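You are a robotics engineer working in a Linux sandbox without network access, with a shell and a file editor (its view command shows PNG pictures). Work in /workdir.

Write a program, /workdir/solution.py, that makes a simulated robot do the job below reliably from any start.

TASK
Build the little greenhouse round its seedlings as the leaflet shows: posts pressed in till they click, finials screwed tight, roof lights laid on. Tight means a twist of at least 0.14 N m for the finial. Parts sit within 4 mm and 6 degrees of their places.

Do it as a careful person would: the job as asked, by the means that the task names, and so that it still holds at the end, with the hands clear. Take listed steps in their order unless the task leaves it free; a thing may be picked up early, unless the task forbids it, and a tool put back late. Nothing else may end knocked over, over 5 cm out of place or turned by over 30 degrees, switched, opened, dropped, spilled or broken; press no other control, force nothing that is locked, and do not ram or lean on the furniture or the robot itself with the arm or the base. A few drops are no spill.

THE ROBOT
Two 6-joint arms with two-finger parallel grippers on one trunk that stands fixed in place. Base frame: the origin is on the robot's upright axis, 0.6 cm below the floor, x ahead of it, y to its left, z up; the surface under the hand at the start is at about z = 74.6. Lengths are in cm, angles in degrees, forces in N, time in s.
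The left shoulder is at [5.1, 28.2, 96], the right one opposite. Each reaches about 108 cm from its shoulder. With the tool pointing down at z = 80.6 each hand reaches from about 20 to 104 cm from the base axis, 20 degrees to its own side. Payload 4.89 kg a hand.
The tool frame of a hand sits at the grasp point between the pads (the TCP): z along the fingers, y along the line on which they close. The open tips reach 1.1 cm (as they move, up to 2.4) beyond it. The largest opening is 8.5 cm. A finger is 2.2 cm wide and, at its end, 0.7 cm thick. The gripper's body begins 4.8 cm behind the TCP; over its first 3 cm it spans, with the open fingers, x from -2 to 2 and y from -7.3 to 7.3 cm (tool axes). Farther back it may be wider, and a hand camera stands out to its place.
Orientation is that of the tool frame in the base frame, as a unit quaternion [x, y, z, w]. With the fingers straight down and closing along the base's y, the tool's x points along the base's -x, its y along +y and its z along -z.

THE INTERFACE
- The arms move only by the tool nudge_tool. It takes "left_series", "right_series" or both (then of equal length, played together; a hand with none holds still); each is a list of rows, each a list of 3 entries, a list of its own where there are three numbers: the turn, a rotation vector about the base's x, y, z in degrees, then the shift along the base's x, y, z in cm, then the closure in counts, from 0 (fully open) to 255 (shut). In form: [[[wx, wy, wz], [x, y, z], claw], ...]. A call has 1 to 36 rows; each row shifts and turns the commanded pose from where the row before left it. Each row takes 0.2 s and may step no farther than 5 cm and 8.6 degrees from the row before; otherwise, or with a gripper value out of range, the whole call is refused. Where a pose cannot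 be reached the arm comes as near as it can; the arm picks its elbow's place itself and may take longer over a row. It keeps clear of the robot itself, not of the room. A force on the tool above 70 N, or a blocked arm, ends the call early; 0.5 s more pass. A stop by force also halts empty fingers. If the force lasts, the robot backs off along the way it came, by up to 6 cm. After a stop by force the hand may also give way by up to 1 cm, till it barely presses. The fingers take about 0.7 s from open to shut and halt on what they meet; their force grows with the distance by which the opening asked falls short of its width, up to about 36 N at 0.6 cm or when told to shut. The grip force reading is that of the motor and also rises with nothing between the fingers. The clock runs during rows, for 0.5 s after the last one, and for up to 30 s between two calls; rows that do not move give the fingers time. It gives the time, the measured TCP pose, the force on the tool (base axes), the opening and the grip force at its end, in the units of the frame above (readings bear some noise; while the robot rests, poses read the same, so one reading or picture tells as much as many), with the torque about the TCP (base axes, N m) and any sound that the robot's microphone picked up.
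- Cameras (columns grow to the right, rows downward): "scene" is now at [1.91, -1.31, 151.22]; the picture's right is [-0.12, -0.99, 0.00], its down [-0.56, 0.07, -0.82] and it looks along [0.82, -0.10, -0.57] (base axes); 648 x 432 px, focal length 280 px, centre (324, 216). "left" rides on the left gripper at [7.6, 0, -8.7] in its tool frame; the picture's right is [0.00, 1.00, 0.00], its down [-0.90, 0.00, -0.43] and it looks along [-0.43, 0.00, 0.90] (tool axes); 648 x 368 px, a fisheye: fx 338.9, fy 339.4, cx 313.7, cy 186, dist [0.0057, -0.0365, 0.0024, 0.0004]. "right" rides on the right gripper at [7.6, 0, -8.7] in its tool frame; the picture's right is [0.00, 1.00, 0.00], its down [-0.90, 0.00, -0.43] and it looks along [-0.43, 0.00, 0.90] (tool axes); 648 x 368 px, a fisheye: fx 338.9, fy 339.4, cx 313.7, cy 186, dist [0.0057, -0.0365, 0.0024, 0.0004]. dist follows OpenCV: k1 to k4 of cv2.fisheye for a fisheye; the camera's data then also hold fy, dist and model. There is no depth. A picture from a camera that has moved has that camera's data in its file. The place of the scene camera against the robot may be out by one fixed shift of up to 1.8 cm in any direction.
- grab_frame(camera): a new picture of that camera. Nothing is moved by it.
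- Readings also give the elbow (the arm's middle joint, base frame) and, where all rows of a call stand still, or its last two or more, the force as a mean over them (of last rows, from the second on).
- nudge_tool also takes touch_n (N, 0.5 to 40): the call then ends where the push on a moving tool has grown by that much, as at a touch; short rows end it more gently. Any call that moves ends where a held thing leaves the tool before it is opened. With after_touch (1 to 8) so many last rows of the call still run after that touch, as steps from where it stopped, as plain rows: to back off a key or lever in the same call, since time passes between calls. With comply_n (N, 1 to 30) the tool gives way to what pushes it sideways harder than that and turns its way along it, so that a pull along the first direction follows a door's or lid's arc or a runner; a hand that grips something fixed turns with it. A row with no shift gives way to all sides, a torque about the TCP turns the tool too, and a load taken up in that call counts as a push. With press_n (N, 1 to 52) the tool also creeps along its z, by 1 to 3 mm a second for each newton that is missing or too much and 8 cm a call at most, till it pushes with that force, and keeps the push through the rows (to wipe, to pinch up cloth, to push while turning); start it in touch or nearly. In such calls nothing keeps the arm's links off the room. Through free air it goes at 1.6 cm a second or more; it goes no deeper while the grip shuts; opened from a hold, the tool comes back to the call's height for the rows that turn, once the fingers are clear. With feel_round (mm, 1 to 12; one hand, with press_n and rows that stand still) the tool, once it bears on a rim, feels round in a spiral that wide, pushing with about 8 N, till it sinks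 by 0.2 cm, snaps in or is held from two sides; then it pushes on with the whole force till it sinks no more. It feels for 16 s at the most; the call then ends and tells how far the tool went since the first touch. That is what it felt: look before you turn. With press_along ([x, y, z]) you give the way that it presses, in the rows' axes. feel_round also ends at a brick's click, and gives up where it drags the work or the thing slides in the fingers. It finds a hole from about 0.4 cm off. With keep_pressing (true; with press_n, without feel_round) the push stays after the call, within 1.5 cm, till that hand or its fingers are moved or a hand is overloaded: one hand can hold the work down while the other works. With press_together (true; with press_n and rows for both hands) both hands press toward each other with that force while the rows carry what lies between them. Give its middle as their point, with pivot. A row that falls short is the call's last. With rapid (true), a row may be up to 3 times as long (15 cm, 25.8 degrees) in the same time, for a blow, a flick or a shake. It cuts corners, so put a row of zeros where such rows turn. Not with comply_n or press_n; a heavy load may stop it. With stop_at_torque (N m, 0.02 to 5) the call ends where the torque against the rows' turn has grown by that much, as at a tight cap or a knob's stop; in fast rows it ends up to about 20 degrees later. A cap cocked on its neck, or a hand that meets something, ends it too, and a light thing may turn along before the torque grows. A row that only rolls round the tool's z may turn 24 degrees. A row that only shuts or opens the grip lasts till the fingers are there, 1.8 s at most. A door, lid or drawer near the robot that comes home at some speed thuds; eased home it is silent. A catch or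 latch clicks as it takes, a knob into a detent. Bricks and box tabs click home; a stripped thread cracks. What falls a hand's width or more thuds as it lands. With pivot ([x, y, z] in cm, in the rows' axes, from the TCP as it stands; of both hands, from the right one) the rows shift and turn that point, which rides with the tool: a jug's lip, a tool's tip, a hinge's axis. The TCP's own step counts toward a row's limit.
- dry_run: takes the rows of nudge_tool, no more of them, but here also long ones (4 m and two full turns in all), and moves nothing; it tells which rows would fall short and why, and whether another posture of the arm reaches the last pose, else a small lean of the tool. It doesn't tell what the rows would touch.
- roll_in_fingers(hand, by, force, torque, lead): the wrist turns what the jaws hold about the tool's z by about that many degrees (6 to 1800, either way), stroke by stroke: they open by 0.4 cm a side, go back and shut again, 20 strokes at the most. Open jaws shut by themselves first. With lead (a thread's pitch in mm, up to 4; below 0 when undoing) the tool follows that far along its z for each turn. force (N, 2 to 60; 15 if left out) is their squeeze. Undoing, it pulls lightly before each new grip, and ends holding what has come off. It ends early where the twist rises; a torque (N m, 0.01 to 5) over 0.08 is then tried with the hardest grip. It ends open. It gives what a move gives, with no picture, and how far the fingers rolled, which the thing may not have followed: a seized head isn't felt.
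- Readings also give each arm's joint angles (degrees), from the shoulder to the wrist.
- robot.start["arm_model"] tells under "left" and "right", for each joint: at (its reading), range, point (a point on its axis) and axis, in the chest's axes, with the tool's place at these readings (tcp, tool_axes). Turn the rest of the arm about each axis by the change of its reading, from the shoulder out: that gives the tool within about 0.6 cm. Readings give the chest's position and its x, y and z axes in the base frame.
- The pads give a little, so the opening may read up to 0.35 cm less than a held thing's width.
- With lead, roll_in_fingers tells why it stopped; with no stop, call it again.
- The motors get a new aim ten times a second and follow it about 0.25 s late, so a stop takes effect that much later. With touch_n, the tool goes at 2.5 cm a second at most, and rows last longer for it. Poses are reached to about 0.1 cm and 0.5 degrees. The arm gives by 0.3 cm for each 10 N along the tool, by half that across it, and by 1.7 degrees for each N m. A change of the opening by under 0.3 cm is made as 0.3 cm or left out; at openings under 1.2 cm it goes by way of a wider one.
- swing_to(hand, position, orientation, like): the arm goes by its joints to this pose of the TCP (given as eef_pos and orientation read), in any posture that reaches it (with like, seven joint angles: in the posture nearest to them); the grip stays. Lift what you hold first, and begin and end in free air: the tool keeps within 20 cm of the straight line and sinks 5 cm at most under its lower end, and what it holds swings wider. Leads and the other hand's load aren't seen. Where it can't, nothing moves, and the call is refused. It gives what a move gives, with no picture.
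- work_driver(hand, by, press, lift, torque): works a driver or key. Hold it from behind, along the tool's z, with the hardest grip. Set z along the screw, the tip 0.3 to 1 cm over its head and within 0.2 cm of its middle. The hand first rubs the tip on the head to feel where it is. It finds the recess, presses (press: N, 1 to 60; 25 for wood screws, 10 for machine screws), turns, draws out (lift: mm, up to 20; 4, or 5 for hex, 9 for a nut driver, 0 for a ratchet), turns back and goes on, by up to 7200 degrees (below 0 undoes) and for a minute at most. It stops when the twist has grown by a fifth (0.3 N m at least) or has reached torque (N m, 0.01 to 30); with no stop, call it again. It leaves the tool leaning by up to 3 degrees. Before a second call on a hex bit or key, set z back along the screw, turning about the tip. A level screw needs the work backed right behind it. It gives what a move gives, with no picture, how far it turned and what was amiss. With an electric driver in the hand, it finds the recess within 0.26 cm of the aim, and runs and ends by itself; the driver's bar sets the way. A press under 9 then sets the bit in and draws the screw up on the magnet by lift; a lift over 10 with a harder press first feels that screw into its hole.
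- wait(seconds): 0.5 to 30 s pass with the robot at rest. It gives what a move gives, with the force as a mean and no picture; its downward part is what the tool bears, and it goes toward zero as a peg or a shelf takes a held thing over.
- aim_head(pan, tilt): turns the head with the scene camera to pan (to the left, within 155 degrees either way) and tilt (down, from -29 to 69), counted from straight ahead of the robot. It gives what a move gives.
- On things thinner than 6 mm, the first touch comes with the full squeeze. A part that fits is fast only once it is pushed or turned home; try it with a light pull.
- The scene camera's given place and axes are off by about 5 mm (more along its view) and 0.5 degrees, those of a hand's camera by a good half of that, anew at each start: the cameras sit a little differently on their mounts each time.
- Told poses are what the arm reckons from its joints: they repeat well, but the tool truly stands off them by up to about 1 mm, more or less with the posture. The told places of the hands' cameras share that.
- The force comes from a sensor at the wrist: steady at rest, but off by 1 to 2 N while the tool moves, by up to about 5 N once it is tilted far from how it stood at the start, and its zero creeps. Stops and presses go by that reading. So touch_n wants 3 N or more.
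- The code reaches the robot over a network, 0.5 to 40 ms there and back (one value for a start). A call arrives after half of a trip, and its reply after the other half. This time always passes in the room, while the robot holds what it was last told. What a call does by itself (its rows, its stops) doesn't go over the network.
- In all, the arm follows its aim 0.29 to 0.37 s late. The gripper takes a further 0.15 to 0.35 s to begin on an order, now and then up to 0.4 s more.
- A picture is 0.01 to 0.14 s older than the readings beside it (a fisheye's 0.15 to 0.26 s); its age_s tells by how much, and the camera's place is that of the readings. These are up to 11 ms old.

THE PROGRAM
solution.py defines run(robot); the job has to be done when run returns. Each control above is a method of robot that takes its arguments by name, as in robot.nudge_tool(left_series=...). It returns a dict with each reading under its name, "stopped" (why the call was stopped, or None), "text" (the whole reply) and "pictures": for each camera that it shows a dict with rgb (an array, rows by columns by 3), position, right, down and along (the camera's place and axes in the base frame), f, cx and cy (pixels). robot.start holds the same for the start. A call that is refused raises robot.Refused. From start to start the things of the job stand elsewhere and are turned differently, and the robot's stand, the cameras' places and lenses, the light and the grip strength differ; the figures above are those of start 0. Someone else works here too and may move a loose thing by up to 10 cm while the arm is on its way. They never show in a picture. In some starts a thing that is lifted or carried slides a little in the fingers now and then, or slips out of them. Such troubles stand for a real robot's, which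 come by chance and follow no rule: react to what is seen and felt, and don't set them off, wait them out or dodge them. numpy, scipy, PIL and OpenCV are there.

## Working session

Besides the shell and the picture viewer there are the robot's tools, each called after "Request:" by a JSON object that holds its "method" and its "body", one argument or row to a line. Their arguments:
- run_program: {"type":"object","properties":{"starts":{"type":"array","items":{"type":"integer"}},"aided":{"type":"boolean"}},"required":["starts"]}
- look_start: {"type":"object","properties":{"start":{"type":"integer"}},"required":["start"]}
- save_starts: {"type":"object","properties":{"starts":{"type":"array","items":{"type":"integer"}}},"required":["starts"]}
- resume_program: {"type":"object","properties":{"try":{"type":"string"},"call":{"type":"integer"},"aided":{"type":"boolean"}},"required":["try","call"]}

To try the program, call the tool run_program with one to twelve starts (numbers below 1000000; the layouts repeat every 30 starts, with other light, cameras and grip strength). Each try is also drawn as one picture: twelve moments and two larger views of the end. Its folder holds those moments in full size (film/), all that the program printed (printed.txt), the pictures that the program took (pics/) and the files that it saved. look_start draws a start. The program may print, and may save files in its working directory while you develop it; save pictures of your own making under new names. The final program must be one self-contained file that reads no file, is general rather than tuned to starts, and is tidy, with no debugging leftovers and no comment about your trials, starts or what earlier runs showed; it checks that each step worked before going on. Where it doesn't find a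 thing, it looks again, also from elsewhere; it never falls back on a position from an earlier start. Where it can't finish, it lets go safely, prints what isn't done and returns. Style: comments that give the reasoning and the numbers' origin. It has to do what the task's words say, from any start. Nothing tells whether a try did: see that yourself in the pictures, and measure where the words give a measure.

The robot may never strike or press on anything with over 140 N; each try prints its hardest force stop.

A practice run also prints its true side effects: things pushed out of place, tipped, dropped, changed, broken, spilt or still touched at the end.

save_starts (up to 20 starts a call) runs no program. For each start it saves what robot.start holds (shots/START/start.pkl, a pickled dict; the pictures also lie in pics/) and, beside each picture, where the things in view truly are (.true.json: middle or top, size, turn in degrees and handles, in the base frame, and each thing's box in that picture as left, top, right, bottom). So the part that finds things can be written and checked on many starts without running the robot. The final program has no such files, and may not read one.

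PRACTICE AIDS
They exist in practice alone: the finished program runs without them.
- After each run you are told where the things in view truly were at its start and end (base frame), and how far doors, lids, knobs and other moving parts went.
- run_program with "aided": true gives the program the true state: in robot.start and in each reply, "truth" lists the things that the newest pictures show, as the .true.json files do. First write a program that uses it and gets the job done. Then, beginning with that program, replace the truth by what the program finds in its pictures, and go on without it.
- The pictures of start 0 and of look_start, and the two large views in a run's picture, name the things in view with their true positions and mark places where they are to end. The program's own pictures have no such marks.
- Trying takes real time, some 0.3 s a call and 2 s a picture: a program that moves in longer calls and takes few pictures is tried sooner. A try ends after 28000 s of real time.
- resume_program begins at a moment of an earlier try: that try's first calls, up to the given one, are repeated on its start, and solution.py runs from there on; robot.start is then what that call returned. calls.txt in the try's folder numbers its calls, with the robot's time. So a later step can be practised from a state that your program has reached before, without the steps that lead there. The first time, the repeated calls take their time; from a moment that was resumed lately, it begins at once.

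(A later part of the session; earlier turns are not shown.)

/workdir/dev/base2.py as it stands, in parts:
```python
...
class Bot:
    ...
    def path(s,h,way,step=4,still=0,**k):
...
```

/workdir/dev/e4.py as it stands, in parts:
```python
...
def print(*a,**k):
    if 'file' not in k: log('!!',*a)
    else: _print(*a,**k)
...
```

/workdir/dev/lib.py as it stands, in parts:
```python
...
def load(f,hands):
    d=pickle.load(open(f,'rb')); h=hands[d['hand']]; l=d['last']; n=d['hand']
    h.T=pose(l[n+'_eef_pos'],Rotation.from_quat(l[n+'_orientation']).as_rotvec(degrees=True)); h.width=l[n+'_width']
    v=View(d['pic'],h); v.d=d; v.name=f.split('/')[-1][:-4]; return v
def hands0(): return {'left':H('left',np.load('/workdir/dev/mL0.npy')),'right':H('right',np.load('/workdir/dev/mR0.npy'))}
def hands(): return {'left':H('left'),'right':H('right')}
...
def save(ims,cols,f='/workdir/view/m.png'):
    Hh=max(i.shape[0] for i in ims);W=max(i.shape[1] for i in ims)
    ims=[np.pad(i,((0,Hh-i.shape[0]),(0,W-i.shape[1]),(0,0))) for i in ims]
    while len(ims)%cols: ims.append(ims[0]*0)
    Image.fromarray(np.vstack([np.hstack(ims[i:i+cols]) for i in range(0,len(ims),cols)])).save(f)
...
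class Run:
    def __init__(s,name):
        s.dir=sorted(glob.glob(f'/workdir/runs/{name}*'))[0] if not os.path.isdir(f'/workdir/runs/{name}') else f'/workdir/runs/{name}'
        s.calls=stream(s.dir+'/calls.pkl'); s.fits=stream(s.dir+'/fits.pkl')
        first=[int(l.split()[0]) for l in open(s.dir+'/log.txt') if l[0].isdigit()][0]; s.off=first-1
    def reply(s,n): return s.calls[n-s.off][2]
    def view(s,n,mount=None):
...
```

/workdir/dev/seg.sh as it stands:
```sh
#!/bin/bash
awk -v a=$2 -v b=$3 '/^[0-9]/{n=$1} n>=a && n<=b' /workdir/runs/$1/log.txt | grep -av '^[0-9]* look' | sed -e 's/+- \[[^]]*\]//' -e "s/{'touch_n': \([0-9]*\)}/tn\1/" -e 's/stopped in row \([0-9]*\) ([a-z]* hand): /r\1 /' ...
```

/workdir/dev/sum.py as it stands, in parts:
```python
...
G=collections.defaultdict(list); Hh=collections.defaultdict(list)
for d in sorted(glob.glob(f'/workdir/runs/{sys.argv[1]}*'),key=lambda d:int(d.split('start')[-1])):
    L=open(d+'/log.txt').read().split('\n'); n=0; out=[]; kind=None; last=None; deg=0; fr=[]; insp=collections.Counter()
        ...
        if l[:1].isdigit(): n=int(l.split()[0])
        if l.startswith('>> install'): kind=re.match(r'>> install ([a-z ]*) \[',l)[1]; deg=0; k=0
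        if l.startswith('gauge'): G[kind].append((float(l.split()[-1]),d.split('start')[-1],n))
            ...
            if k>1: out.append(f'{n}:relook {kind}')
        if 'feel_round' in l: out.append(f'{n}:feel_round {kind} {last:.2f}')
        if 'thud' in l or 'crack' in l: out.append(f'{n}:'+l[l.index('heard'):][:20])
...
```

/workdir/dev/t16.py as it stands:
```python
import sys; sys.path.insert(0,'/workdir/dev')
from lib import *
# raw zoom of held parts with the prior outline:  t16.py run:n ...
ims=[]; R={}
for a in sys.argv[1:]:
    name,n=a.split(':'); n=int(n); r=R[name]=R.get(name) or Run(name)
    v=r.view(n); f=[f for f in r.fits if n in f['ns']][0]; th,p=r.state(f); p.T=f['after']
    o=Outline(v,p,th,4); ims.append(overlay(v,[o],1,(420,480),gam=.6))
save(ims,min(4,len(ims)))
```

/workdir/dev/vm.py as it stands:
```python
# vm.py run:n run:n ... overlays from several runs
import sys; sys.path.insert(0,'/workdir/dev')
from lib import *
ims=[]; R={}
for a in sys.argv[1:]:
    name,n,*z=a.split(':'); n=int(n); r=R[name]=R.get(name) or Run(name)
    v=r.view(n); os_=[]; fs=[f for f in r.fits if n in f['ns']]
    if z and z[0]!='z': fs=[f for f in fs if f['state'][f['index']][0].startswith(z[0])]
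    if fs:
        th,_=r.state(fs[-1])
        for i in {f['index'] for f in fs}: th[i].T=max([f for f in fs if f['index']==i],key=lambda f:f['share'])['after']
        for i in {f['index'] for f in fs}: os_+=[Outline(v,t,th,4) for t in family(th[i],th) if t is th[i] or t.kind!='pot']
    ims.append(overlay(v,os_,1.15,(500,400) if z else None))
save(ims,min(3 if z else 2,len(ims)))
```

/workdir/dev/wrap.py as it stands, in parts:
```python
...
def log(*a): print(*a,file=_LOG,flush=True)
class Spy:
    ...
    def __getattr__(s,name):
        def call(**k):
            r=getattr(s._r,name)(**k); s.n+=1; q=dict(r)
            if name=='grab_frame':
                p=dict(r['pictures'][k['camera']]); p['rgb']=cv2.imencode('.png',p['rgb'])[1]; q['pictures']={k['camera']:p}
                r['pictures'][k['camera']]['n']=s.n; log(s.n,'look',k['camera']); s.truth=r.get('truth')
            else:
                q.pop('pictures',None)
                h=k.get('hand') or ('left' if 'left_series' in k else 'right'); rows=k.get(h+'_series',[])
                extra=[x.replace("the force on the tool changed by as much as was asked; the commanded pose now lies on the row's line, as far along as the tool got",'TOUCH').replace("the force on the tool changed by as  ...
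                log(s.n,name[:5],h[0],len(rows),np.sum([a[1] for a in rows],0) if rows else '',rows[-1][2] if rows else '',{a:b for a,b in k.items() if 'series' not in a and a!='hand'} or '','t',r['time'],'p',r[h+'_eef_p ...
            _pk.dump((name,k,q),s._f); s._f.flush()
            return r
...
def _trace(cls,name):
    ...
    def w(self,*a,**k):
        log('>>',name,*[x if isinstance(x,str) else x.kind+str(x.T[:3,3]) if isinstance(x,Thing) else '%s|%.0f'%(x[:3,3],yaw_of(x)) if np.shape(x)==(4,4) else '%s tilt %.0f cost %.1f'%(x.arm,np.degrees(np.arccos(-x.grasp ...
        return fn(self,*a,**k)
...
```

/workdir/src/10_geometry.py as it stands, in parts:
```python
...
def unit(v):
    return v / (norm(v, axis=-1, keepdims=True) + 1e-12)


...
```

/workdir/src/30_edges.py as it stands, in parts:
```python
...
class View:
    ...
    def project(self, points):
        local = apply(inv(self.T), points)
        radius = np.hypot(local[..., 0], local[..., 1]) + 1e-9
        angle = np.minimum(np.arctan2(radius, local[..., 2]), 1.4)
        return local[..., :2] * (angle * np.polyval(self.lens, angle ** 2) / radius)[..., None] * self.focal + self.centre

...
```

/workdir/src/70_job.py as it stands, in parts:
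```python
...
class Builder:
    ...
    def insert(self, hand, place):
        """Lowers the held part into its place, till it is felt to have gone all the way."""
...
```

View /workdir/view/m.png

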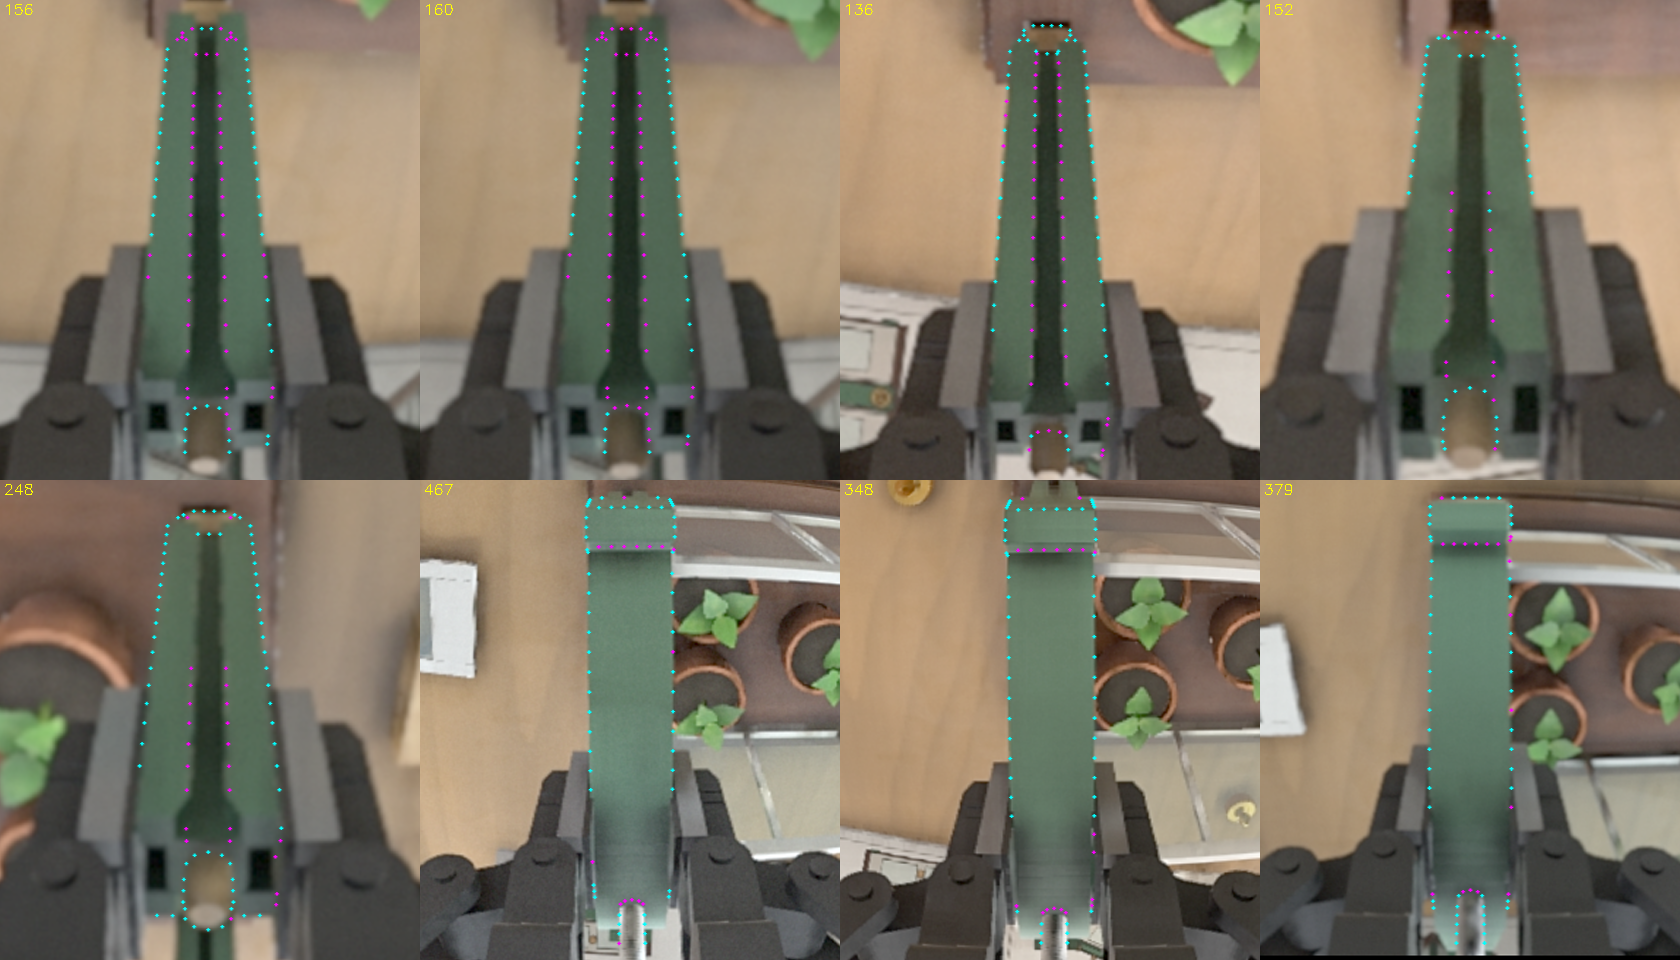

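```bash
cd /workdir && cat > dev/t17.py <<'E'
import sys,re; sys.path.insert(0,'/workdir/dev')
from lib import *
np.set_printoptions(precision=2,suppress=True)
# where feel_round went, in tool axes; and sideways force at the end of each insertion
for d in sorted(glob.glob(f'/workdir/runs/{sys.argv[1]}*')):
    r=Run(d.split('/')[-1]); L=open(d+'/log.txt').read().split('\n')
    for l in L:
        if l.startswith('>> install'): kind=re.match(r'>> install ([a-z ]*) \[',l)[1]
        if 'feel_round' in l and l[0].isdigit():
            n=int(l.split()[0]); h='left' if l.split()[2]=='l' else 'right'
            a,b=r.reply(n-1),r.reply(n); R=Rotation.from_quat(a[h+'_orientation']).as_matrix()
            y=R[:,1]; x=unit(np.cross(y,(0,0,-1))); A=np.array([x,y,(0,0,1)])
            print(d[-2:],n,kind,h[0],'tilt %.0f'%np.degrees(np.arccos(-R[2,2])),'moved',A@(np.array(b[h+'_eef_pos'])-a[h+'_eef_pos']),'F before',A@a[h+'_force'],'T',A@a[h+'_wrist_torque'],'dt %.1f'%(b['time']-a['time']),str(b['stopped'])[:90])
E
python dev/t17.py 016
```

```text
t0 569 finial l tilt 1 moved [-0.37  0.02 -0.28] F before [-0.46  0.67  0.3 ] T [0.15 0.08 0.  ] dt 17.3 None
12 420 gable l tilt 1 moved [-0.13 -0.21 -0.83] F before [ 0.36 -0.67  0.6 ] T [-0.06 -0.08  0.01] dt 4.6 stopped in row 2 (left hand): it sank and bears again, or is held from two sides; the comm
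12 448 gable l tilt 0 moved [-0.17 -0.14 -0.82] F before [ 0.51 -0.17  0.2 ] T [-0.01 -0.15  0.03] dt 6.0 stopped in row 2 (left hand): it sank and bears again, or is held from two sides; the comm
14 384 gable l tilt 0 moved [ 0.4  -0.62 -0.72] F before [ 0.55 -0.45 -0.1 ] T [-0.   -0.08 -0.03] dt 11.4 None
15 234 post l tilt 0 moved [ 0.06  0.03 -1.01] F before [-0.62  0.27  0.3 ] T [-0.07  0.11  0.02] dt 3.3 stopped in row 2 (left hand): it sank and bears again, or is held from two sides; the comm
15 423 gable r tilt 1 moved [-0.09  0.27 -0.5 ] F before [-0.37 -0.41  1.7 ] T [-0.13  0.13  0.  ] dt 7.6 stopped in row 2 (right hand): it sank and bears again, or is held from two sides; the com
18 486 finial l tilt 0 moved [-0.28 -0.05 -0.24] F before [ 0.8  -0.59 -0.5 ] T [-0.06 -0.05  0.03] dt 17.3 None
19 481 gable l tilt 0 moved [ 0.03 -0.   -0.68] F before [ 0.23 -0.77  0.  ] T [-0.1   0.11  0.02] dt 2.8 stopped in row 2 (left hand): it sank and bears again, or is held from two sides; the comm
19 509 gable l tilt 3 moved [ 0.29 -0.   -0.8 ] F before [-0.75 -0.8  -0.5 ] T [-0.09  0.04 -0.01] dt 4.5 stopped in row 2 (left hand): it sank and bears again, or is held from two sides; the comm
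t3 182 post r tilt 1 moved [-0.18 -0.14 -1.07] F before [0.09 0.59 1.2 ] T [-0.02  0.07  0.04] dt 6.5 stopped in row 2 (right hand): it sank and bears again, or is held from two sides; the com
t5 354 gable r tilt 1 moved [ 0.11 -0.01 -0.68] F before [ 3.03 -0.21  0.5 ] T [-0.05  0.04  0.  ] dt 2.7 stopped in row 2 (right hand): it sank and bears again, or is held from two sides; the com
t6 394 gable l tilt 1 moved [ 0.15  0.17 -0.87] F before [ 0.48 -0.61  0.9 ] T [-0.08 -0.04  0.02] dt 4.1 stopped in row 2 (left hand): it sank and bears again, or is held from two sides; the comm
t6 418 gable l tilt 1 moved [ 0.18  0.12 -0.77] F before [ 0.45 -0.31 -0.3 ] T [-0.04 -0.07  0.03] dt 4.3 stopped in row 2 (left hand): it sank and bears again, or is held from two sides; the comm
t6 468 finial r tilt 0 moved [-0.28  0.24 -0.3 ] F before [ 1.12 -0.01  2.3 ] T [-0.02 -0.14 -0.01] dt 17.2 None
```

```bash
cd /workdir && dev/seg.sh 016_start0 560 573 170; echo; dev/seg.sh 016_start18 478 490 170; echo; dev/seg.sh 016_start18 455 466 170
```

```text
 fit 560 finial held [0.06 -0.01 -0.07 -0.01 -0.05 0. ] 0.92/0.91 of 38
 fit 560 plinth [0.01 0.04 0.01 0. 0. 0.07] 0.69/0.61 of 401
 fit 560 plinth [0.01 0.04 0.02 0. 0. 0.06] 0.70/0.61 of 401
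561 l 3 [-0.76 -0.06 -1.57] 255 p [78.6 8.0 97.64] F [0.8 -0.1 -0.6] w 2.11
562 l 14 [0.04 0.02 -2.04] 255 tn4 p [78.64 8.01 96.17] F [0.6 -0.4 0.5] w 2.11 r13 TOUCH
gauge finial -0.02525194631095362
563 l 2 [0.68 0.07 0.6 ] 255 p [79.26 8.15 96.77] F [0.3 -1.0 -1.7] w 2.11
 fit 564 finial held [-0.05 -0.02 -0. -0.01 0.25 -0. ] 0.87/0.86 of 40
 fit 564 plinth [0.07 0.04 0.03 0. 0. -0.11] 0.71/0.68 of 332
 fit 564 plinth [0.1 0.03 0.09 0. 0. -0.1 ] 0.72/0.70 of 332
565 l 1 [0.06 -0.04 -0.16] 255 p [79.36 8.05 96.63] F [0.9 -0.2 -1.2] w 2.11
566 l 1 [-0.04 0.06 -0.02] 255 p [79.36 8.12 96.62] F [0.4 -0.4 -1.4] w 2.11
567 l 7 [-0.04 -0.02 -1.01] 255 tn4 p [79.29 8.13 96.18] F [0.5 -0.1 0.0] w 2.11 r6 TOUCH
height 0.8749911514326243
568 l 6 [0.03 -0.04 -1.67] 255 tn10 p [79.29 8.13 96.18] F [0.7 -0.4 0.3] w 2.11 r4 TOUCH
569 l 2 [0. 0. 0.] 255 {'press_n': 8 'feel_round': 3 'press_along': [0 0 -1]} p [79.34 7.76 95.9] F [0.0 1.1 7.3] w 2.11 the left tool went since the first touch: [0.06 -
570 l 2 [0. 0. 0.5] 255 p [79.35 7.77 95.93] F [0.7 0.9 -3.0] w 2.11
571 l 9 [0. 0. -1.7] 255 tn6 p [79.34 7.73 95.91] F [1.0 0.1 -0.5] w 2.11 r4 TOUCH
height 0.6050937995289019
572 roll_ l 0 {'by': 800 'force': 20 'torque': 0.2 'lead': 1} p [79.41 7.85 95.92] F [0.9 -0.4 -1.2] w 3.26 fingers rolled: 800.0 strokes: 5
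573 l 10 [-0.07 -0.12 -0.08] 157 p [79.38 7.79 95.86] F [0.8 -1.0 -0.9] w 3.26

 fit 478 finial held [0.06 0. -0.04 -0.01 -0.37 -0. ] 0.92/0.89 of 37
 fit 478 plinth [0.1 0.07 0.06 0. 0. 0.01] 0.74/0.73 of 370
 fit 478 plinth [0.13 0.07 0.14 0. 0. -0.01] 0.77/0.76 of 369
479 l 3 [-0.76 0.04 -1.45] 255 p [69.78 1.04 96.48] F [-0.4 0.5 -1.2] w 2.12
480 l 14 [0.01 -0.09 -2.03] 255 tn4 p [69.81 0.88 95.05] F [-0.8 0.8 0.0] w 2.12 r14 TOUCH
gauge finial -0.004370660006054572
481 l 2 [0.65 0.18 0.6 ] 255 p [70.43 1.13 95.63] F [-0.2 1.0 -1.2] w 2.12
 fit 482 finial held [-0.02 0.01 -0. -0.02 -0.09 0. ] 1.00/1.00 of 43
 fit 482 plinth [0.01 -0.01 0.07 0. 0. -0.07] 0.74/0.63 of 295
 fit 482 plinth [0.04 -0.02 0.17 0. 0. -0.05] 0.79/0.69 of 293
483 l 1 [0.05 -0.08 -0.11] 255 p [70.5 1.02 95.57] F [-0.1 0.5 -0.8] w 2.12
484 l 7 [-0.02 0.02 -1.05] 255 tn4 p [70.49 1.02 95.05] F [-0.5 0.7 -0.6] w 2.12 r7 TOUCH
height 0.8263051724751449
485 l 6 [-0.01 0.02 -1.63] 255 tn10 p [70.5 1.01 95.05] F [-0.7 0.7 -0.5] w 2.12 r4 TOUCH
486 l 2 [0. 0. 0.] 255 {'press_n': 8 'feel_round': 3 'press_along': [0 0 -1]} p [70.49 0.73 94.81] F [-1.3 -0.5 7.0] w 2.12 the left tool went since the first touch: [0.0
487 l 2 [0. 0. 0.5] 255 p [70.48 0.74 94.86] F [-0.3 0.4 -3.2] w 2.12
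488 l 9 [0. 0. -1.7] 255 tn6 p [70.49 0.74 94.81] F [-0.1 0.5 -1.0] w 2.12 r4 TOUCH
height 0.5864276488194093
489 roll_ l 0 {'by': 800 'force': 20 'torque': 0.2 'lead': 1} p [70.59 0.9 94.54] F [-0.7 1.2 -1.2] w 3.24 fingers rolled: 800.0 strokes: 6
490 l 10 [-0.1 -0.16 0.2 ] 158 p [70.58 0.6 94.83] F [-0.3 0.5 -1.1] w 3.24

 fit 455 finial held [-0.15 -0.05 -0. -0.01 -0.37 -0. ] 0.90/0.89 of 44
 fit 455 plinth [0.02 -0.01 -0.04 0. 0. 0.1 ] 0.81/0.81 of 309
456 r 1 [-0.02 0.19 -0.25] 255 p [73.44 -18.3 95.37] F [-0.5 0.5 0.1] w 2.16
457 r 1 [-0.04 -0.08 -0.03] 255 p [73.31 -18.4 95.34] F [-0.3 0.4 -0.1] w 2.16
458 r 1 [0.09 0.02 -0. ] 255 p [73.42 -18.44 95.33] F [-0.9 0.8 -0.3] w 2.16
459 r 1 [-0.02 0.06 0.01] 255 p [73.45 -18.32 95.34] F [-0.5 0.7 -0.5] w 2.16
460 r 7 [-0.05 -0.06 -1. ] 255 tn4 p [73.41 -18.37 94.79] F [-0.7 0.4 0.9] w 2.16 r7 TOUCH
height 0.7537928454456306
461 r 6 [-0.01 -0.02 -1.55] 255 tn10 p [73.42 -18.36 94.78] F [-1.0 0.0 1.1] w 2.16 r4 TOUCH
height 0.7442138484242093
462 roll_ r 0 {'by': 800 'force': 20 'torque': 0.2 'lead': 1} p [73.37 -18.37 94.68] F [-0.5 0.5 0.2] w 3.24 fingers rolled: 800.0 strokes: 6
463 roll_ r 0 {'by': 800 'force': 20 'torque': 0.2 'lead': 1} p [73.31 -18.44 94.59] F [-0.4 0.1 0.1] w 3.24 fingers rolled: 800.0 strokes: 6
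464 r 19 [0.11 0.08 -0.1 ] 158 p [73.49 -18.42 94.42] F [0.2 0.3 0.1] w 3.24
465 r 1 [-0.07 0.06 0.07] 158 p [73.41 -18.32 94.41] F [-0.1 0.3 0.2] w 3.24
466 roll_ r 0 {'by': 800 'force': 20 'torque': 0.2 'lead': 1} p [73.29 -18.41 94.39] F [-0.1 0.2 0.2] w 3.24 fingers rolled: 542.0 strokes: 5 stopped: the twist at the wr
>> let_go plinth[72.06 -8.91 73.41]
```

```bash
cd /workdir && dev/seg.sh 016_start0 305 346 150 | cut -c1-140; python dev/t16.py 016_start0:313 016_start0:317 016_start0:332 016_start0:379
```

```text
 fit 305 long pane [-0.06 0.08 0. -0.15 -0.3 -0.39] 0.81/0.13 of 109
306 l 3 [0.13 0.21 -3.57] 201 p [94.55 32.68 89.13] F [0.6 -0.8 0.4] w 1.81
 fit 307 long pane [0.03 0.01 0. -0.05 -0.34 0.13] 1.00/1.00 of 110
308 l 2 [0.01 0.02 -0.02] 201 p [94.55 32.69 89.15] F [0.7 -0.3 -0.1] w 1.81
309 l 12 [0.01 0.01 -4.54] 201 tn4 p [94.54 32.7 84.58] F [0.8 -0.3 0.1] w 1.81
310 l 1 [0. 0. 0.] 255 p [94.55 32.71 84.59] F [1.1 -0.2 -0.1] w 0.41
311 l 4 [0. 0. 4.5] 255 p [94.55 32.73 89.09] F [0.9 -0.2 -1.9] w 0.41
>> insert [0. 6.3 2.4]|0
312 l 16 [-21.09 -29.27 10.29] 255 p [73.44 3.39 99.4] F [0.9 -0.2 -1.1] w 0.41
 fit 313 long pane held [-0.14 0.02 -0.06 -0.11 2.15 0.09] 0.97/0.97 of 82
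 fit 313 plinth [0.11 -0.04 0.01 0. 0. 0.16] 0.73/0.56 of 298
 fit 313 plinth [0.12 -0.04 0.01 0. 0. 0.15] 0.72/0.54 of 296
314 l 3 [-0.65 0. -1.55] 255 p [72.79 3.41 97.82] F [0.9 -0.2 -0.6] w 0.41
315 l 14 [-0. -0.03 -1.97] 255 tn4 p [72.78 3.49 96.82] F [0.7 0.3 0.2] w 0.41 r10 TOUCH
gauge long pane 0.3907374237013812
316 l 2 [0.68 -0.05 0.62] 255 p [73.48 3.39 97.41] F [0.0 0.0 -1.5] w 0.41
 fit 317 long pane held [0.01 0.02 0. -0.06 -0.37 0.06] 0.92/0.92 of 87
 fit 317 plinth [0.03 0.03 0.02 0. 0. -0.18] 0.69/0.49 of 320
 fit 317 plinth [0.05 0.05 0.06 0. 0. -0.26] 0.68/0.48 of 319
318 l 1 [-0.06 0.11 -0.15] 255 p [73.45 3.47 97.31] F [0.9 -0.5 -1.1] w 0.41
319 l 1 [-0.03 0.03 -0.05] 255 p [73.43 3.48 97.24] F [0.8 -0.3 -1.1] w 0.41
320 l 1 [-0.01 0.02 0.02] 255 p [73.43 3.48 97.23] F [0.9 -0.5 -1.3] w 0.41
321 l 1 [-0.01 0.02 0.03] 255 p [73.43 3.51 97.28] F [0.4 -0.9 -1.7] w 0.41
322 l 2 [-0.03 0.25 -0.03] 255 p [73.33 3.72 97.27] F [0.4 -0.5 -0.6] w 0.41
323 l 5 [0.07 0.04 -0.67] 255 tn4 p [73.4 3.84 96.57] F [0.7 -0.6 -0.4] w 0.41
324 l 2 [-0.02 0.18 0.03] 255 p [73.38 3.94 96.7] F [0.2 -3.0 -0.1] w 0.41
325 l 4 [0.03 -0.35 -0.34] 255 tn4 p [73.43 3.56 96.36] F [1.3 -2.6 0.1] w 0.41
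326 l 3 [-0.01 -0.07 -0.3 ] 255 tn4 p [73.47 3.56 96.32] F [0.5 -2.9 0.7] w 0.41 r3 TOUCH
327 l 18 [-0.06 -0.13 -8.96] 255 tn8 p [73.47 3.55 96.32] F [0.5 -3.3 0.1] w 0.41 r3 TOUCH
height 9.465494370450685
328 l 35 [-0.06 -0.13 -10.26] 255 tn10 p [73.48 3.55 96.32] F [0.2 -3.0 0.5] w 0.41 r4 TOUCH
height 9.465664771958316
329 l 4 [-0.06 -0.03 3.54] 255 p [73.31 3.66 99.82] F [0.9 -0.2 -1.2] w 0.41
 fit 330 long pane held [0.02 -0.02 0. -0.07 -0.03 0.11] 1.00/1.00 of 81
 fit 330 plinth [0.04 0.07 0.02 0. 0. -0.15] 0.74/0.52 of 315
 fit 330 plinth [0.06 0.09 0.06 0. 0. -0.2 ] 0.72/0.49 of 315
331 l 3 [-0.58 -0.14 -1.54] 255 p [72.76 3.51 98.3] F [0.9 -0.2 -0.6] w 0.41
332 l 14 [-0.03 -0. -2.02] 255 tn4 p [72.79 3.55 96.79] F [0.5 0.3 0.1] w 0.41 r14 TOUCH
gauge long pane -0.0665352306405822
333 l 2 [0.61 0.02 0.62] 255 p [73.36 3.48 97.41] F [0.5 -0.3 -1.2] w 0.41
 fit 334 long pane held [0.01 -0.01 0. 0.04 -0.22 0.01] 0.96/0.97 of 83
 fit 334 plinth [-0.05 -0.03 0.01 0. 0. -0.03] 0.72/0.60 of 315
 fit 334 plinth [-0.05 -0.03 0.01 0. 0. -0.03] 0.73/0.60 of 315
335 l 1 [0.09 0.05 -0.19] 255 p [73.5 3.59 97.21] F [0.6 -0.1 -1.4] w 0.41
336 l 1 [-0.05 -0.06 0.01] 255 p [73.46 3.48 97.23] F [0.6 -0.5 -0.5] w 0.41
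337 l 1 [-0.01 0.05 -0.01] 255 p [73.46 3.48 97.23] F [0.7 -0.2 -1.0] w 0.41
338 l 1 [-0.01 0.05 -0.01] 255 p [73.37 3.6 97.2] F [0.7 -0.6 -0.7] w 0.41
339 l 2 [0.06 0.19 0.01] 255 p [73.46 3.75 97.26] F [0.8 -0.6 -0.9] w 0.41
340 l 5 [-0.03 0.04 -0.7 ] 255 tn4 p [73.45 3.85 96.52] F [0.6 -0.7 -0.5] w 0.41
341 l 2 [-0.04 0.21 0.04] 255 p [73.39 3.98 96.52] F [0.9 -2.2 -0.7] w 0.41
342 l 3 [0.05 -0.35 -0.2 ] 255 tn4 p [73.46 3.66 96.41] F [0.1 -2.6 -0.5] w 0.41
343 l 3 [-0.01 -0.13 -0.39] 255 tn4 p [73.46 3.57 96.3] F [0.4 -1.0 -0.1] w 0.41 r3 TOUCH
344 l 18 [-0.02 -0.11 -8.98] 255 tn8 p [73.46 3.56 96.3] F [0.6 -1.2 0.4] w 0.41 r3 TOUCH
height 9.459431692900282
345 l 35 [-0.02 -0.1 -10.28] 255 tn10 p [73.46 3.58 96.3] F [0.5 -1.4 1.1] w 0.41 r4 TOUCH
height 9.459431692900282
346 l 4 [-0.01 -0.03 3.52] 255 p [73.43 3.66 99.77] F [0.7 -0.4 -1.5] w 0.41Traceback (most recent call last):
  File "/workdir/dev/t16.py", line 7, in <module>
    v=r.view(n); f=[f for f in r.fits if n in f['ns']][0]; th,p=r.state(f); p.T=f['after']
  File "/workdir/dev/lib.py", line 90, in view
    name,k,q=s.calls[n-s.off]; p=dict(q['pictures'][k['camera']]); p['rgb']=cv2.imdecode(p['rgb'],1); c=k['camera']
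                                      ~^^^^^^^^^^^^
KeyError: 'pictures'
```

```bash
cd /workdir && python dev/vm.py 016_start0:313 016_start0:317 016_start0:334 016_start0:379; dev/seg.sh 016_start0 361 392 150 | cut -c1-130
```

```text
361 l 4 [-0.04 0.03 3.53] 255 p [73.37 3.76 99.85] F [0.6 -0.3 -1.2] w 0.41
!! the long pane does not go in; trying again
362 wait r 0 {'seconds': 0.5} p [37.94 -32.07 105.91] F [-0.3 0.1 -0.1] w 2.81
>> put_down [96.4 27.16 75.21]|109 pane rack[89.94 24.91 74.62]
363 l 16 [21.19 28.88 -11.83] 255 p [94.52 32.64 87.98] F [0.5 -0.7 -0.6] w 0.41
364 l 1 [0.04 -0. -0.47] 255 p [94.6 32.63 87.48] F [0.7 -0.2 -0.6] w 0.41
365 l 4 [-0.04 0.01 -1.97] 255 tn4 p [94.62 32.63 85.58] F [0.9 -0.2 -0.6] w 0.41
366 l 8 [-0.06 0.01 -1.07] 255 tn4 p [94.55 32.66 85.04] F [1.2 -0.5 0.9] w 0.41 r8 TOUCH
>> let_go pane rack[89.94 24.91 74.62]
367 l 1 [0. 0. 0.] 213 p [94.55 32.66 85.02] F [0.4 -0.2 -0.4] w 1.41
368 l 4 [0. 0. 4.5] 213 p [94.52 32.66 89.49] F [0.5 -0.8 -0.7] w 1.41
>> install long pane [0. 6.3 2.4]|0
>> grasp long pane[96.4 27.16 75.21] left tilt 0 cost 2.1
369 l 4 [0.04 0.04 3.12] 201 p [94.54 32.68 92.64] F [0.4 -0.3 -0.6] w 1.81
 fit 370 long pane [-0.14 -0.06 0. 2.48 0.36 0.25] 0.77/0.75 of 84
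 fit 370 long pane [-0.38 -0.04 0. 2.57 1.86 0.14] 0.68/0.17 of 89
371 l 3 [-0.13 0.15 -3.57] 201 p [94.42 32.79 89.08] F [0.7 -0.2 0.4] w 1.81
 fit 372 long pane [0.21 0.11 0. 0.8 -0.28 0.16] 0.94/0.93 of 77
373 l 2 [-0.46 0.24 0.01] 201 p [93.94 33.07 89.06] F [0.6 -0.9 -0.8] w 1.81
374 l 12 [1.02 -0.14 -4.47] 201 tn4 p [94.88 32.94 84.64] F [0.1 -0.5 -0.1] w 1.81
375 l 1 [0.08 -0.01 -0.05] 201 p [94.98 32.93 84.54] F [0.3 -0.6 -0.2] w 1.81
376 l 1 [0. 0. 0.] 255 p [94.98 32.92 84.54] F [0.2 -0.2 -0.3] w 0.41
377 l 5 [-1.19 0.12 4.5 ] 255 p [93.76 33.06 89.04] F [0.9 -0.6 -1.3] w 0.41
>> insert [0. 6.3 2.4]|0
378 l 16 [-20.33 -29.42 10.36] 255 p [73.45 3.59 99.39] F [1.1 -0.8 -0.4] w 0.41
 fit 379 long pane held [-0.03 0.02 -0.01 -0.11 -0.01 0.1 ] 0.89/0.88 of 84
 fit 379 plinth [0.07 0.04 -0.02 0. 0. -0.22] 0.66/0.43 of 300
 fit 379 plinth [0.05 0.02 -0.06 0. 0. -0.21] 0.67/0.42 of 300
380 l 3 [-0.75 0.05 -1.6 ] 255 p [72.76 3.67 97.81] F [0.4 -0.9 -0.6] w 0.41
381 l 14 [-0.06 -0.05 -2.02] 255 tn4 p [72.74 3.7 96.36] F [0.4 -0.6 0.7] w 0.41 r14 TOUCH
gauge long pane -0.04324223253448167
382 l 2 [0.64 -0.02 0.58] 255 p [73.37 3.6 96.96] F [0.4 -0.3 -1.3] w 0.41
 fit 383 long pane held [-0.02 -0.02 -0. -0.13 -0.54 0.04] 0.93/0.94 of 82
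 fit 383 plinth [-0.08 -0.03 0.01 0. 0. -0.03] 0.68/0.55 of 302
 fit 383 plinth [-0.08 -0.03 0.01 0. 0. -0.04] 0.68/0.54 of 302
384 l 1 [0.06 -0.02 -0.21] 255 p [73.41 3.58 96.69] F [0.3 -0.7 -1.1] w 0.41
385 l 2 [0. 0.24 0.05] 255 p [73.44 3.84 96.78] F [0.4 -0.9 -1.0] w 0.41
386 l 5 [-0.03 -0.03 -0.69] 255 tn4 p [73.46 3.86 96.09] F [0.3 -0.3 -0.7] w 0.41
387 l 2 [-0.07 0.22 0. ] 255 p [73.36 3.96 96.07] F [0.7 -2.3 -0.1] w 0.41
388 l 3 [0.06 -0.29 -0.22] 255 tn4 p [73.48 3.61 95.94] F [1.7 -4.4 -0.4] w 0.41
389 l 3 [-0.05 -0.04 -0.39] 255 tn4 p [73.37 3.54 95.51] F [1.4 -3.8 0.3] w 0.41
390 l 18 [0.05 -0.03 -8.66] 255 tn8 p [73.4 3.56 87.04] F [2.9 -4.2 2.1] w 0.41
height 0.685951161540828
391 l 5 [0.02 -0.06 -1.49] 255 tn10 p [73.39 3.67 86.33] F [0.2 -1.2 0.7] w 0.41 r5 TOUCH
height 0.009165936426214216
height 0.009165936426214216
>> let_go plinth[80.14 -1.75 74.62]
392 l 1 [0. 0. 0.] 213 p [73.32 3.64 86.34] F [0.6 -0.6 -0.3] w 1.41
```

View /workdir/view/m.png

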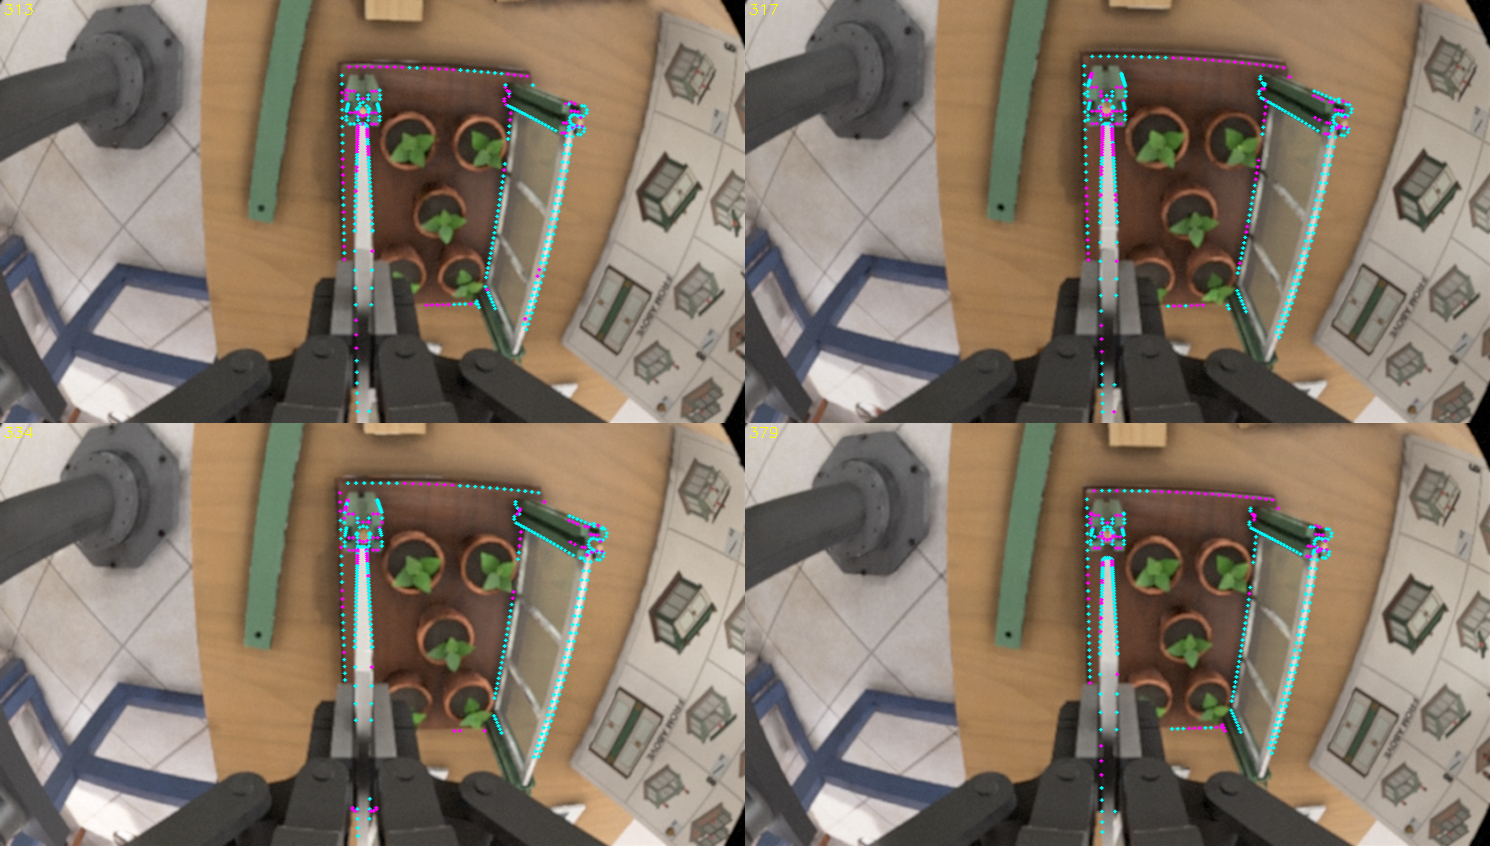

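```bash
cd /workdir && python - <<'E'
import sys; sys.path.insert(0,'/workdir/dev')
from lib import *
r=Run('016_start13'); ims=[]
for n in (377,379,381,383):
    v=r.view(n); c=v.project(np.array([75.3,22.1,76.7])); s=3.2 if n<383 else 1.7; off=np.array([300,220])-c*s
    ims.append(cv2.warpAffine(v.rgb,np.array([[s,0,off[0]],[0,s,off[1]]]),(600,440),flags=cv2.INTER_CUBIC))
save(ims,2)
E
```

```text
(no output)
```

View /workdir/view/m.png

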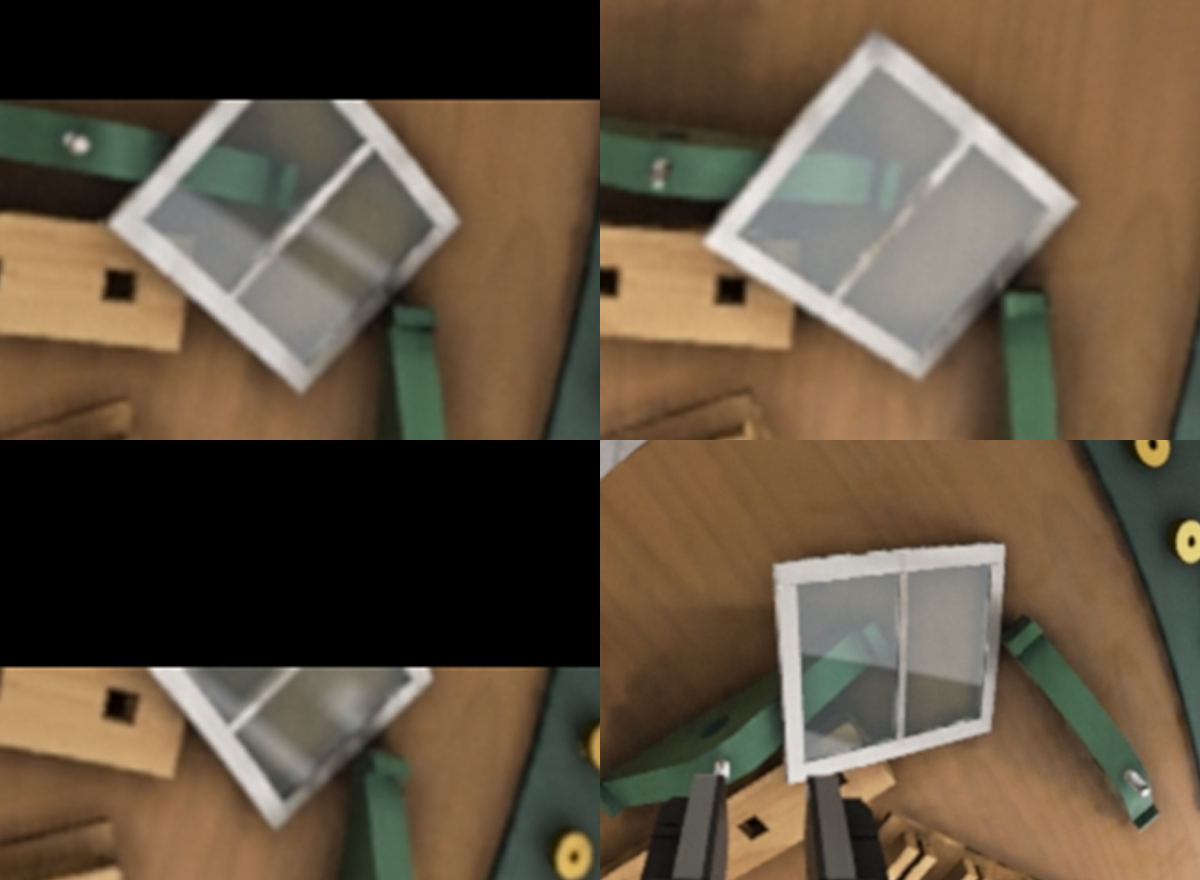

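```bash
cd /workdir && dev/seg.sh 016_start16 464 473 150 | cut -c1-140; echo ...; dev/seg.sh 016_start16 479 485 150 | cut -c1-140 | grep -v gable; echo ...;  dev/seg.sh 016_start16 504 513 150 | cut -c1-140; python dev/vm.py 016_start16:469 016_start16:482
```

```text
464 roll_ l 0 {'by': 800 'force': 20 'torque': 0.2 'lead': 1} p [79.25 21.96 95.2] F [-0.5 -1.3 -0.4] w 3.33 fingers rolled: 559.0 strokes: 
>> let_go plinth[80.48 12.47 74.27]
465 l 4 [0. 0. 4.5] 155 p [79.3 21.97 99.72] F [-0.5 -0.9 -0.5] w 3.33
## checkpoint 465 w
>> install roof light [-0. -4.08 14.74]|180
>> grasp roof light[87.43 -19.48 74.15] left tilt 40 cost 7.7
466 l 23 [7.4 -41.08 -13.6 ] 169 p [86.69 -19.08 86.15] F [1.2 -1.5 -1.7] w 2.85
 fit 467 roof light [0.14 -0.05 0. 0. 0. -0.02] 0.89/0.76 of 192
468 l 3 [0.06 0.12 -3.53] 169 p [86.75 -18.98 82.62] F [0.8 -1.4 -1.5] w 2.85
 fit 469 roof light [0. -0.01 0. 0. 0. -0.05] 0.91/0.82 of 223
470 l 2 [0. 0.02 -0. ] 169 p [86.78 -18.94 82.64] F [0.8 -1.5 -2.3] w 2.85
471 l 12 [-0.03 -0.02 -4.52] 169 tn4 p [87.1 -19.2 84.12] F [1.5 -2.3 -2.3] w 2.85 the left forearm leant on something up to 82 N hardest pr
472 l 3 [0. 0. 4.] 169 p [87.1 -19.23 88.12] F [1.9 -1.5 -2.1] w 2.85 hardest press of base trunk or arm so far: 81 N stops so far: 1
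!! the fingers meet something above the roof light; trying again
>> find_again roof light[87.48 -19.34 74.15]
473 l 10 [-16.62 -0.11 15.71] 0 p [70.5 -19.35 103.8] F [0.7 -1.5 -1.9] w 8.52 hardest press of base trunk or arm so far: 81 N stops so far:
...
479 l 10 [16.28 8.2 -12.34] 169 p [86.73 -19.11 86.12] F [1.1 -2.0 -2.2] w 2.85 hardest press of base trunk or arm so far: 81 N stops so far
 fit 480 roof light [0.13 -0.16 0. 0. 0. -0.03] 0.90/0.80 of 192
481 l 3 [0.05 0.13 -3.5 ] 169 p [86.83 -18.94 82.69] F [1.1 -1.6 -1.3] w 2.85 hardest press of base trunk or arm so far: 81 N stops so far: 
 fit 482 roof light [0.02 -0. 0. 0. 0. -0.04] 0.89/0.75 of 223
483 l 2 [-0.05 -0.02 -0.07] 169 p [86.71 -18.94 82.56] F [0.9 -1.3 -1.3] w 2.85 hardest press of base trunk or arm so far: 81 N stops so far
484 l 12 [0.07 -0.02 -4.44] 169 tn4 p [87.09 -19.28 84.29] F [1.1 -1.7 -2.8] w 2.85 the left forearm leant on something up to 81 N hardest p
485 l 3 [0. 0. 4.] 169 p [87.12 -19.25 88.29] F [1.4 -1.7 -2.3] w 2.85 hardest press of base trunk or arm so far: 81 N stops so far: 2
!! the fingers meet something above the roof light; trying again
>> find_again roof light[87.5 -19.33 74.15]
...
 fit 500 roof light [-0.14 0.17 0. 0. 0. 0.23] 0.91/0.82 of 744
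>> install roof light [-0. -4.08 14.74]|180
>> grasp roof light[87.34 -19.48 74.15] left tilt 50 cost 8.5
505 l 10 [15.87 7.83 -12.49] 169 p [86.3 -19.54 85.9] F [1.5 -2.3 -3.0] w 2.88 hardest press of base trunk or arm so far: 81 N stops so far:
 fit 506 roof light [0.13 -0.17 0. 0. 0. -0.1 ] 0.89/0.79 of 197
507 l 2 [0.11 0.14 -3.45] 169 p [86.41 -19.35 82.46] F [1.6 -1.9 -2.8] w 2.88 hardest press of base trunk or arm so far: 81 N stops so far: 
 fit 508 roof light [-0.02 0. 0. 0. 0. 0.04] 0.85/0.61 of 217
509 l 2 [-0. -0.07 -0.01] 169 p [86.42 -19.46 82.46] F [1.4 -2.4 -2.7] w 2.88 hardest press of base trunk or arm so far: 81 N stops so far: 
510 l 12 [-0.01 0.04 -4.51] 169 tn4 p [86.42 -19.46 77.94] F [1.6 -2.3 -3.3] w 2.88 hardest press of base trunk or arm so far: 81 N stops so
511 l 1 [0. 0. 0.] 255 p [86.41 -19.46 77.95] F [1.6 -2.5 -2.7] w 1.47 hardest press of base trunk or arm so far: 81 N stops so far: 3
512 l 4 [0. 0. 4.5] 255 p [86.4 -19.49 82.43] F [1.5 -2.2 -3.7] w 1.47 hardest press of base trunk or arm so far: 81 N stops so far: 3
>> insert [-0. -4.08 14.74]|-0
513 l 19 [0.15 32.76 14.47] 255 p [86.51 13.36 96.94] F [0.5 -1.3 -0.7] w 1.47 hardest press of base trunk or arm so far: 81 N stops so far:
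```

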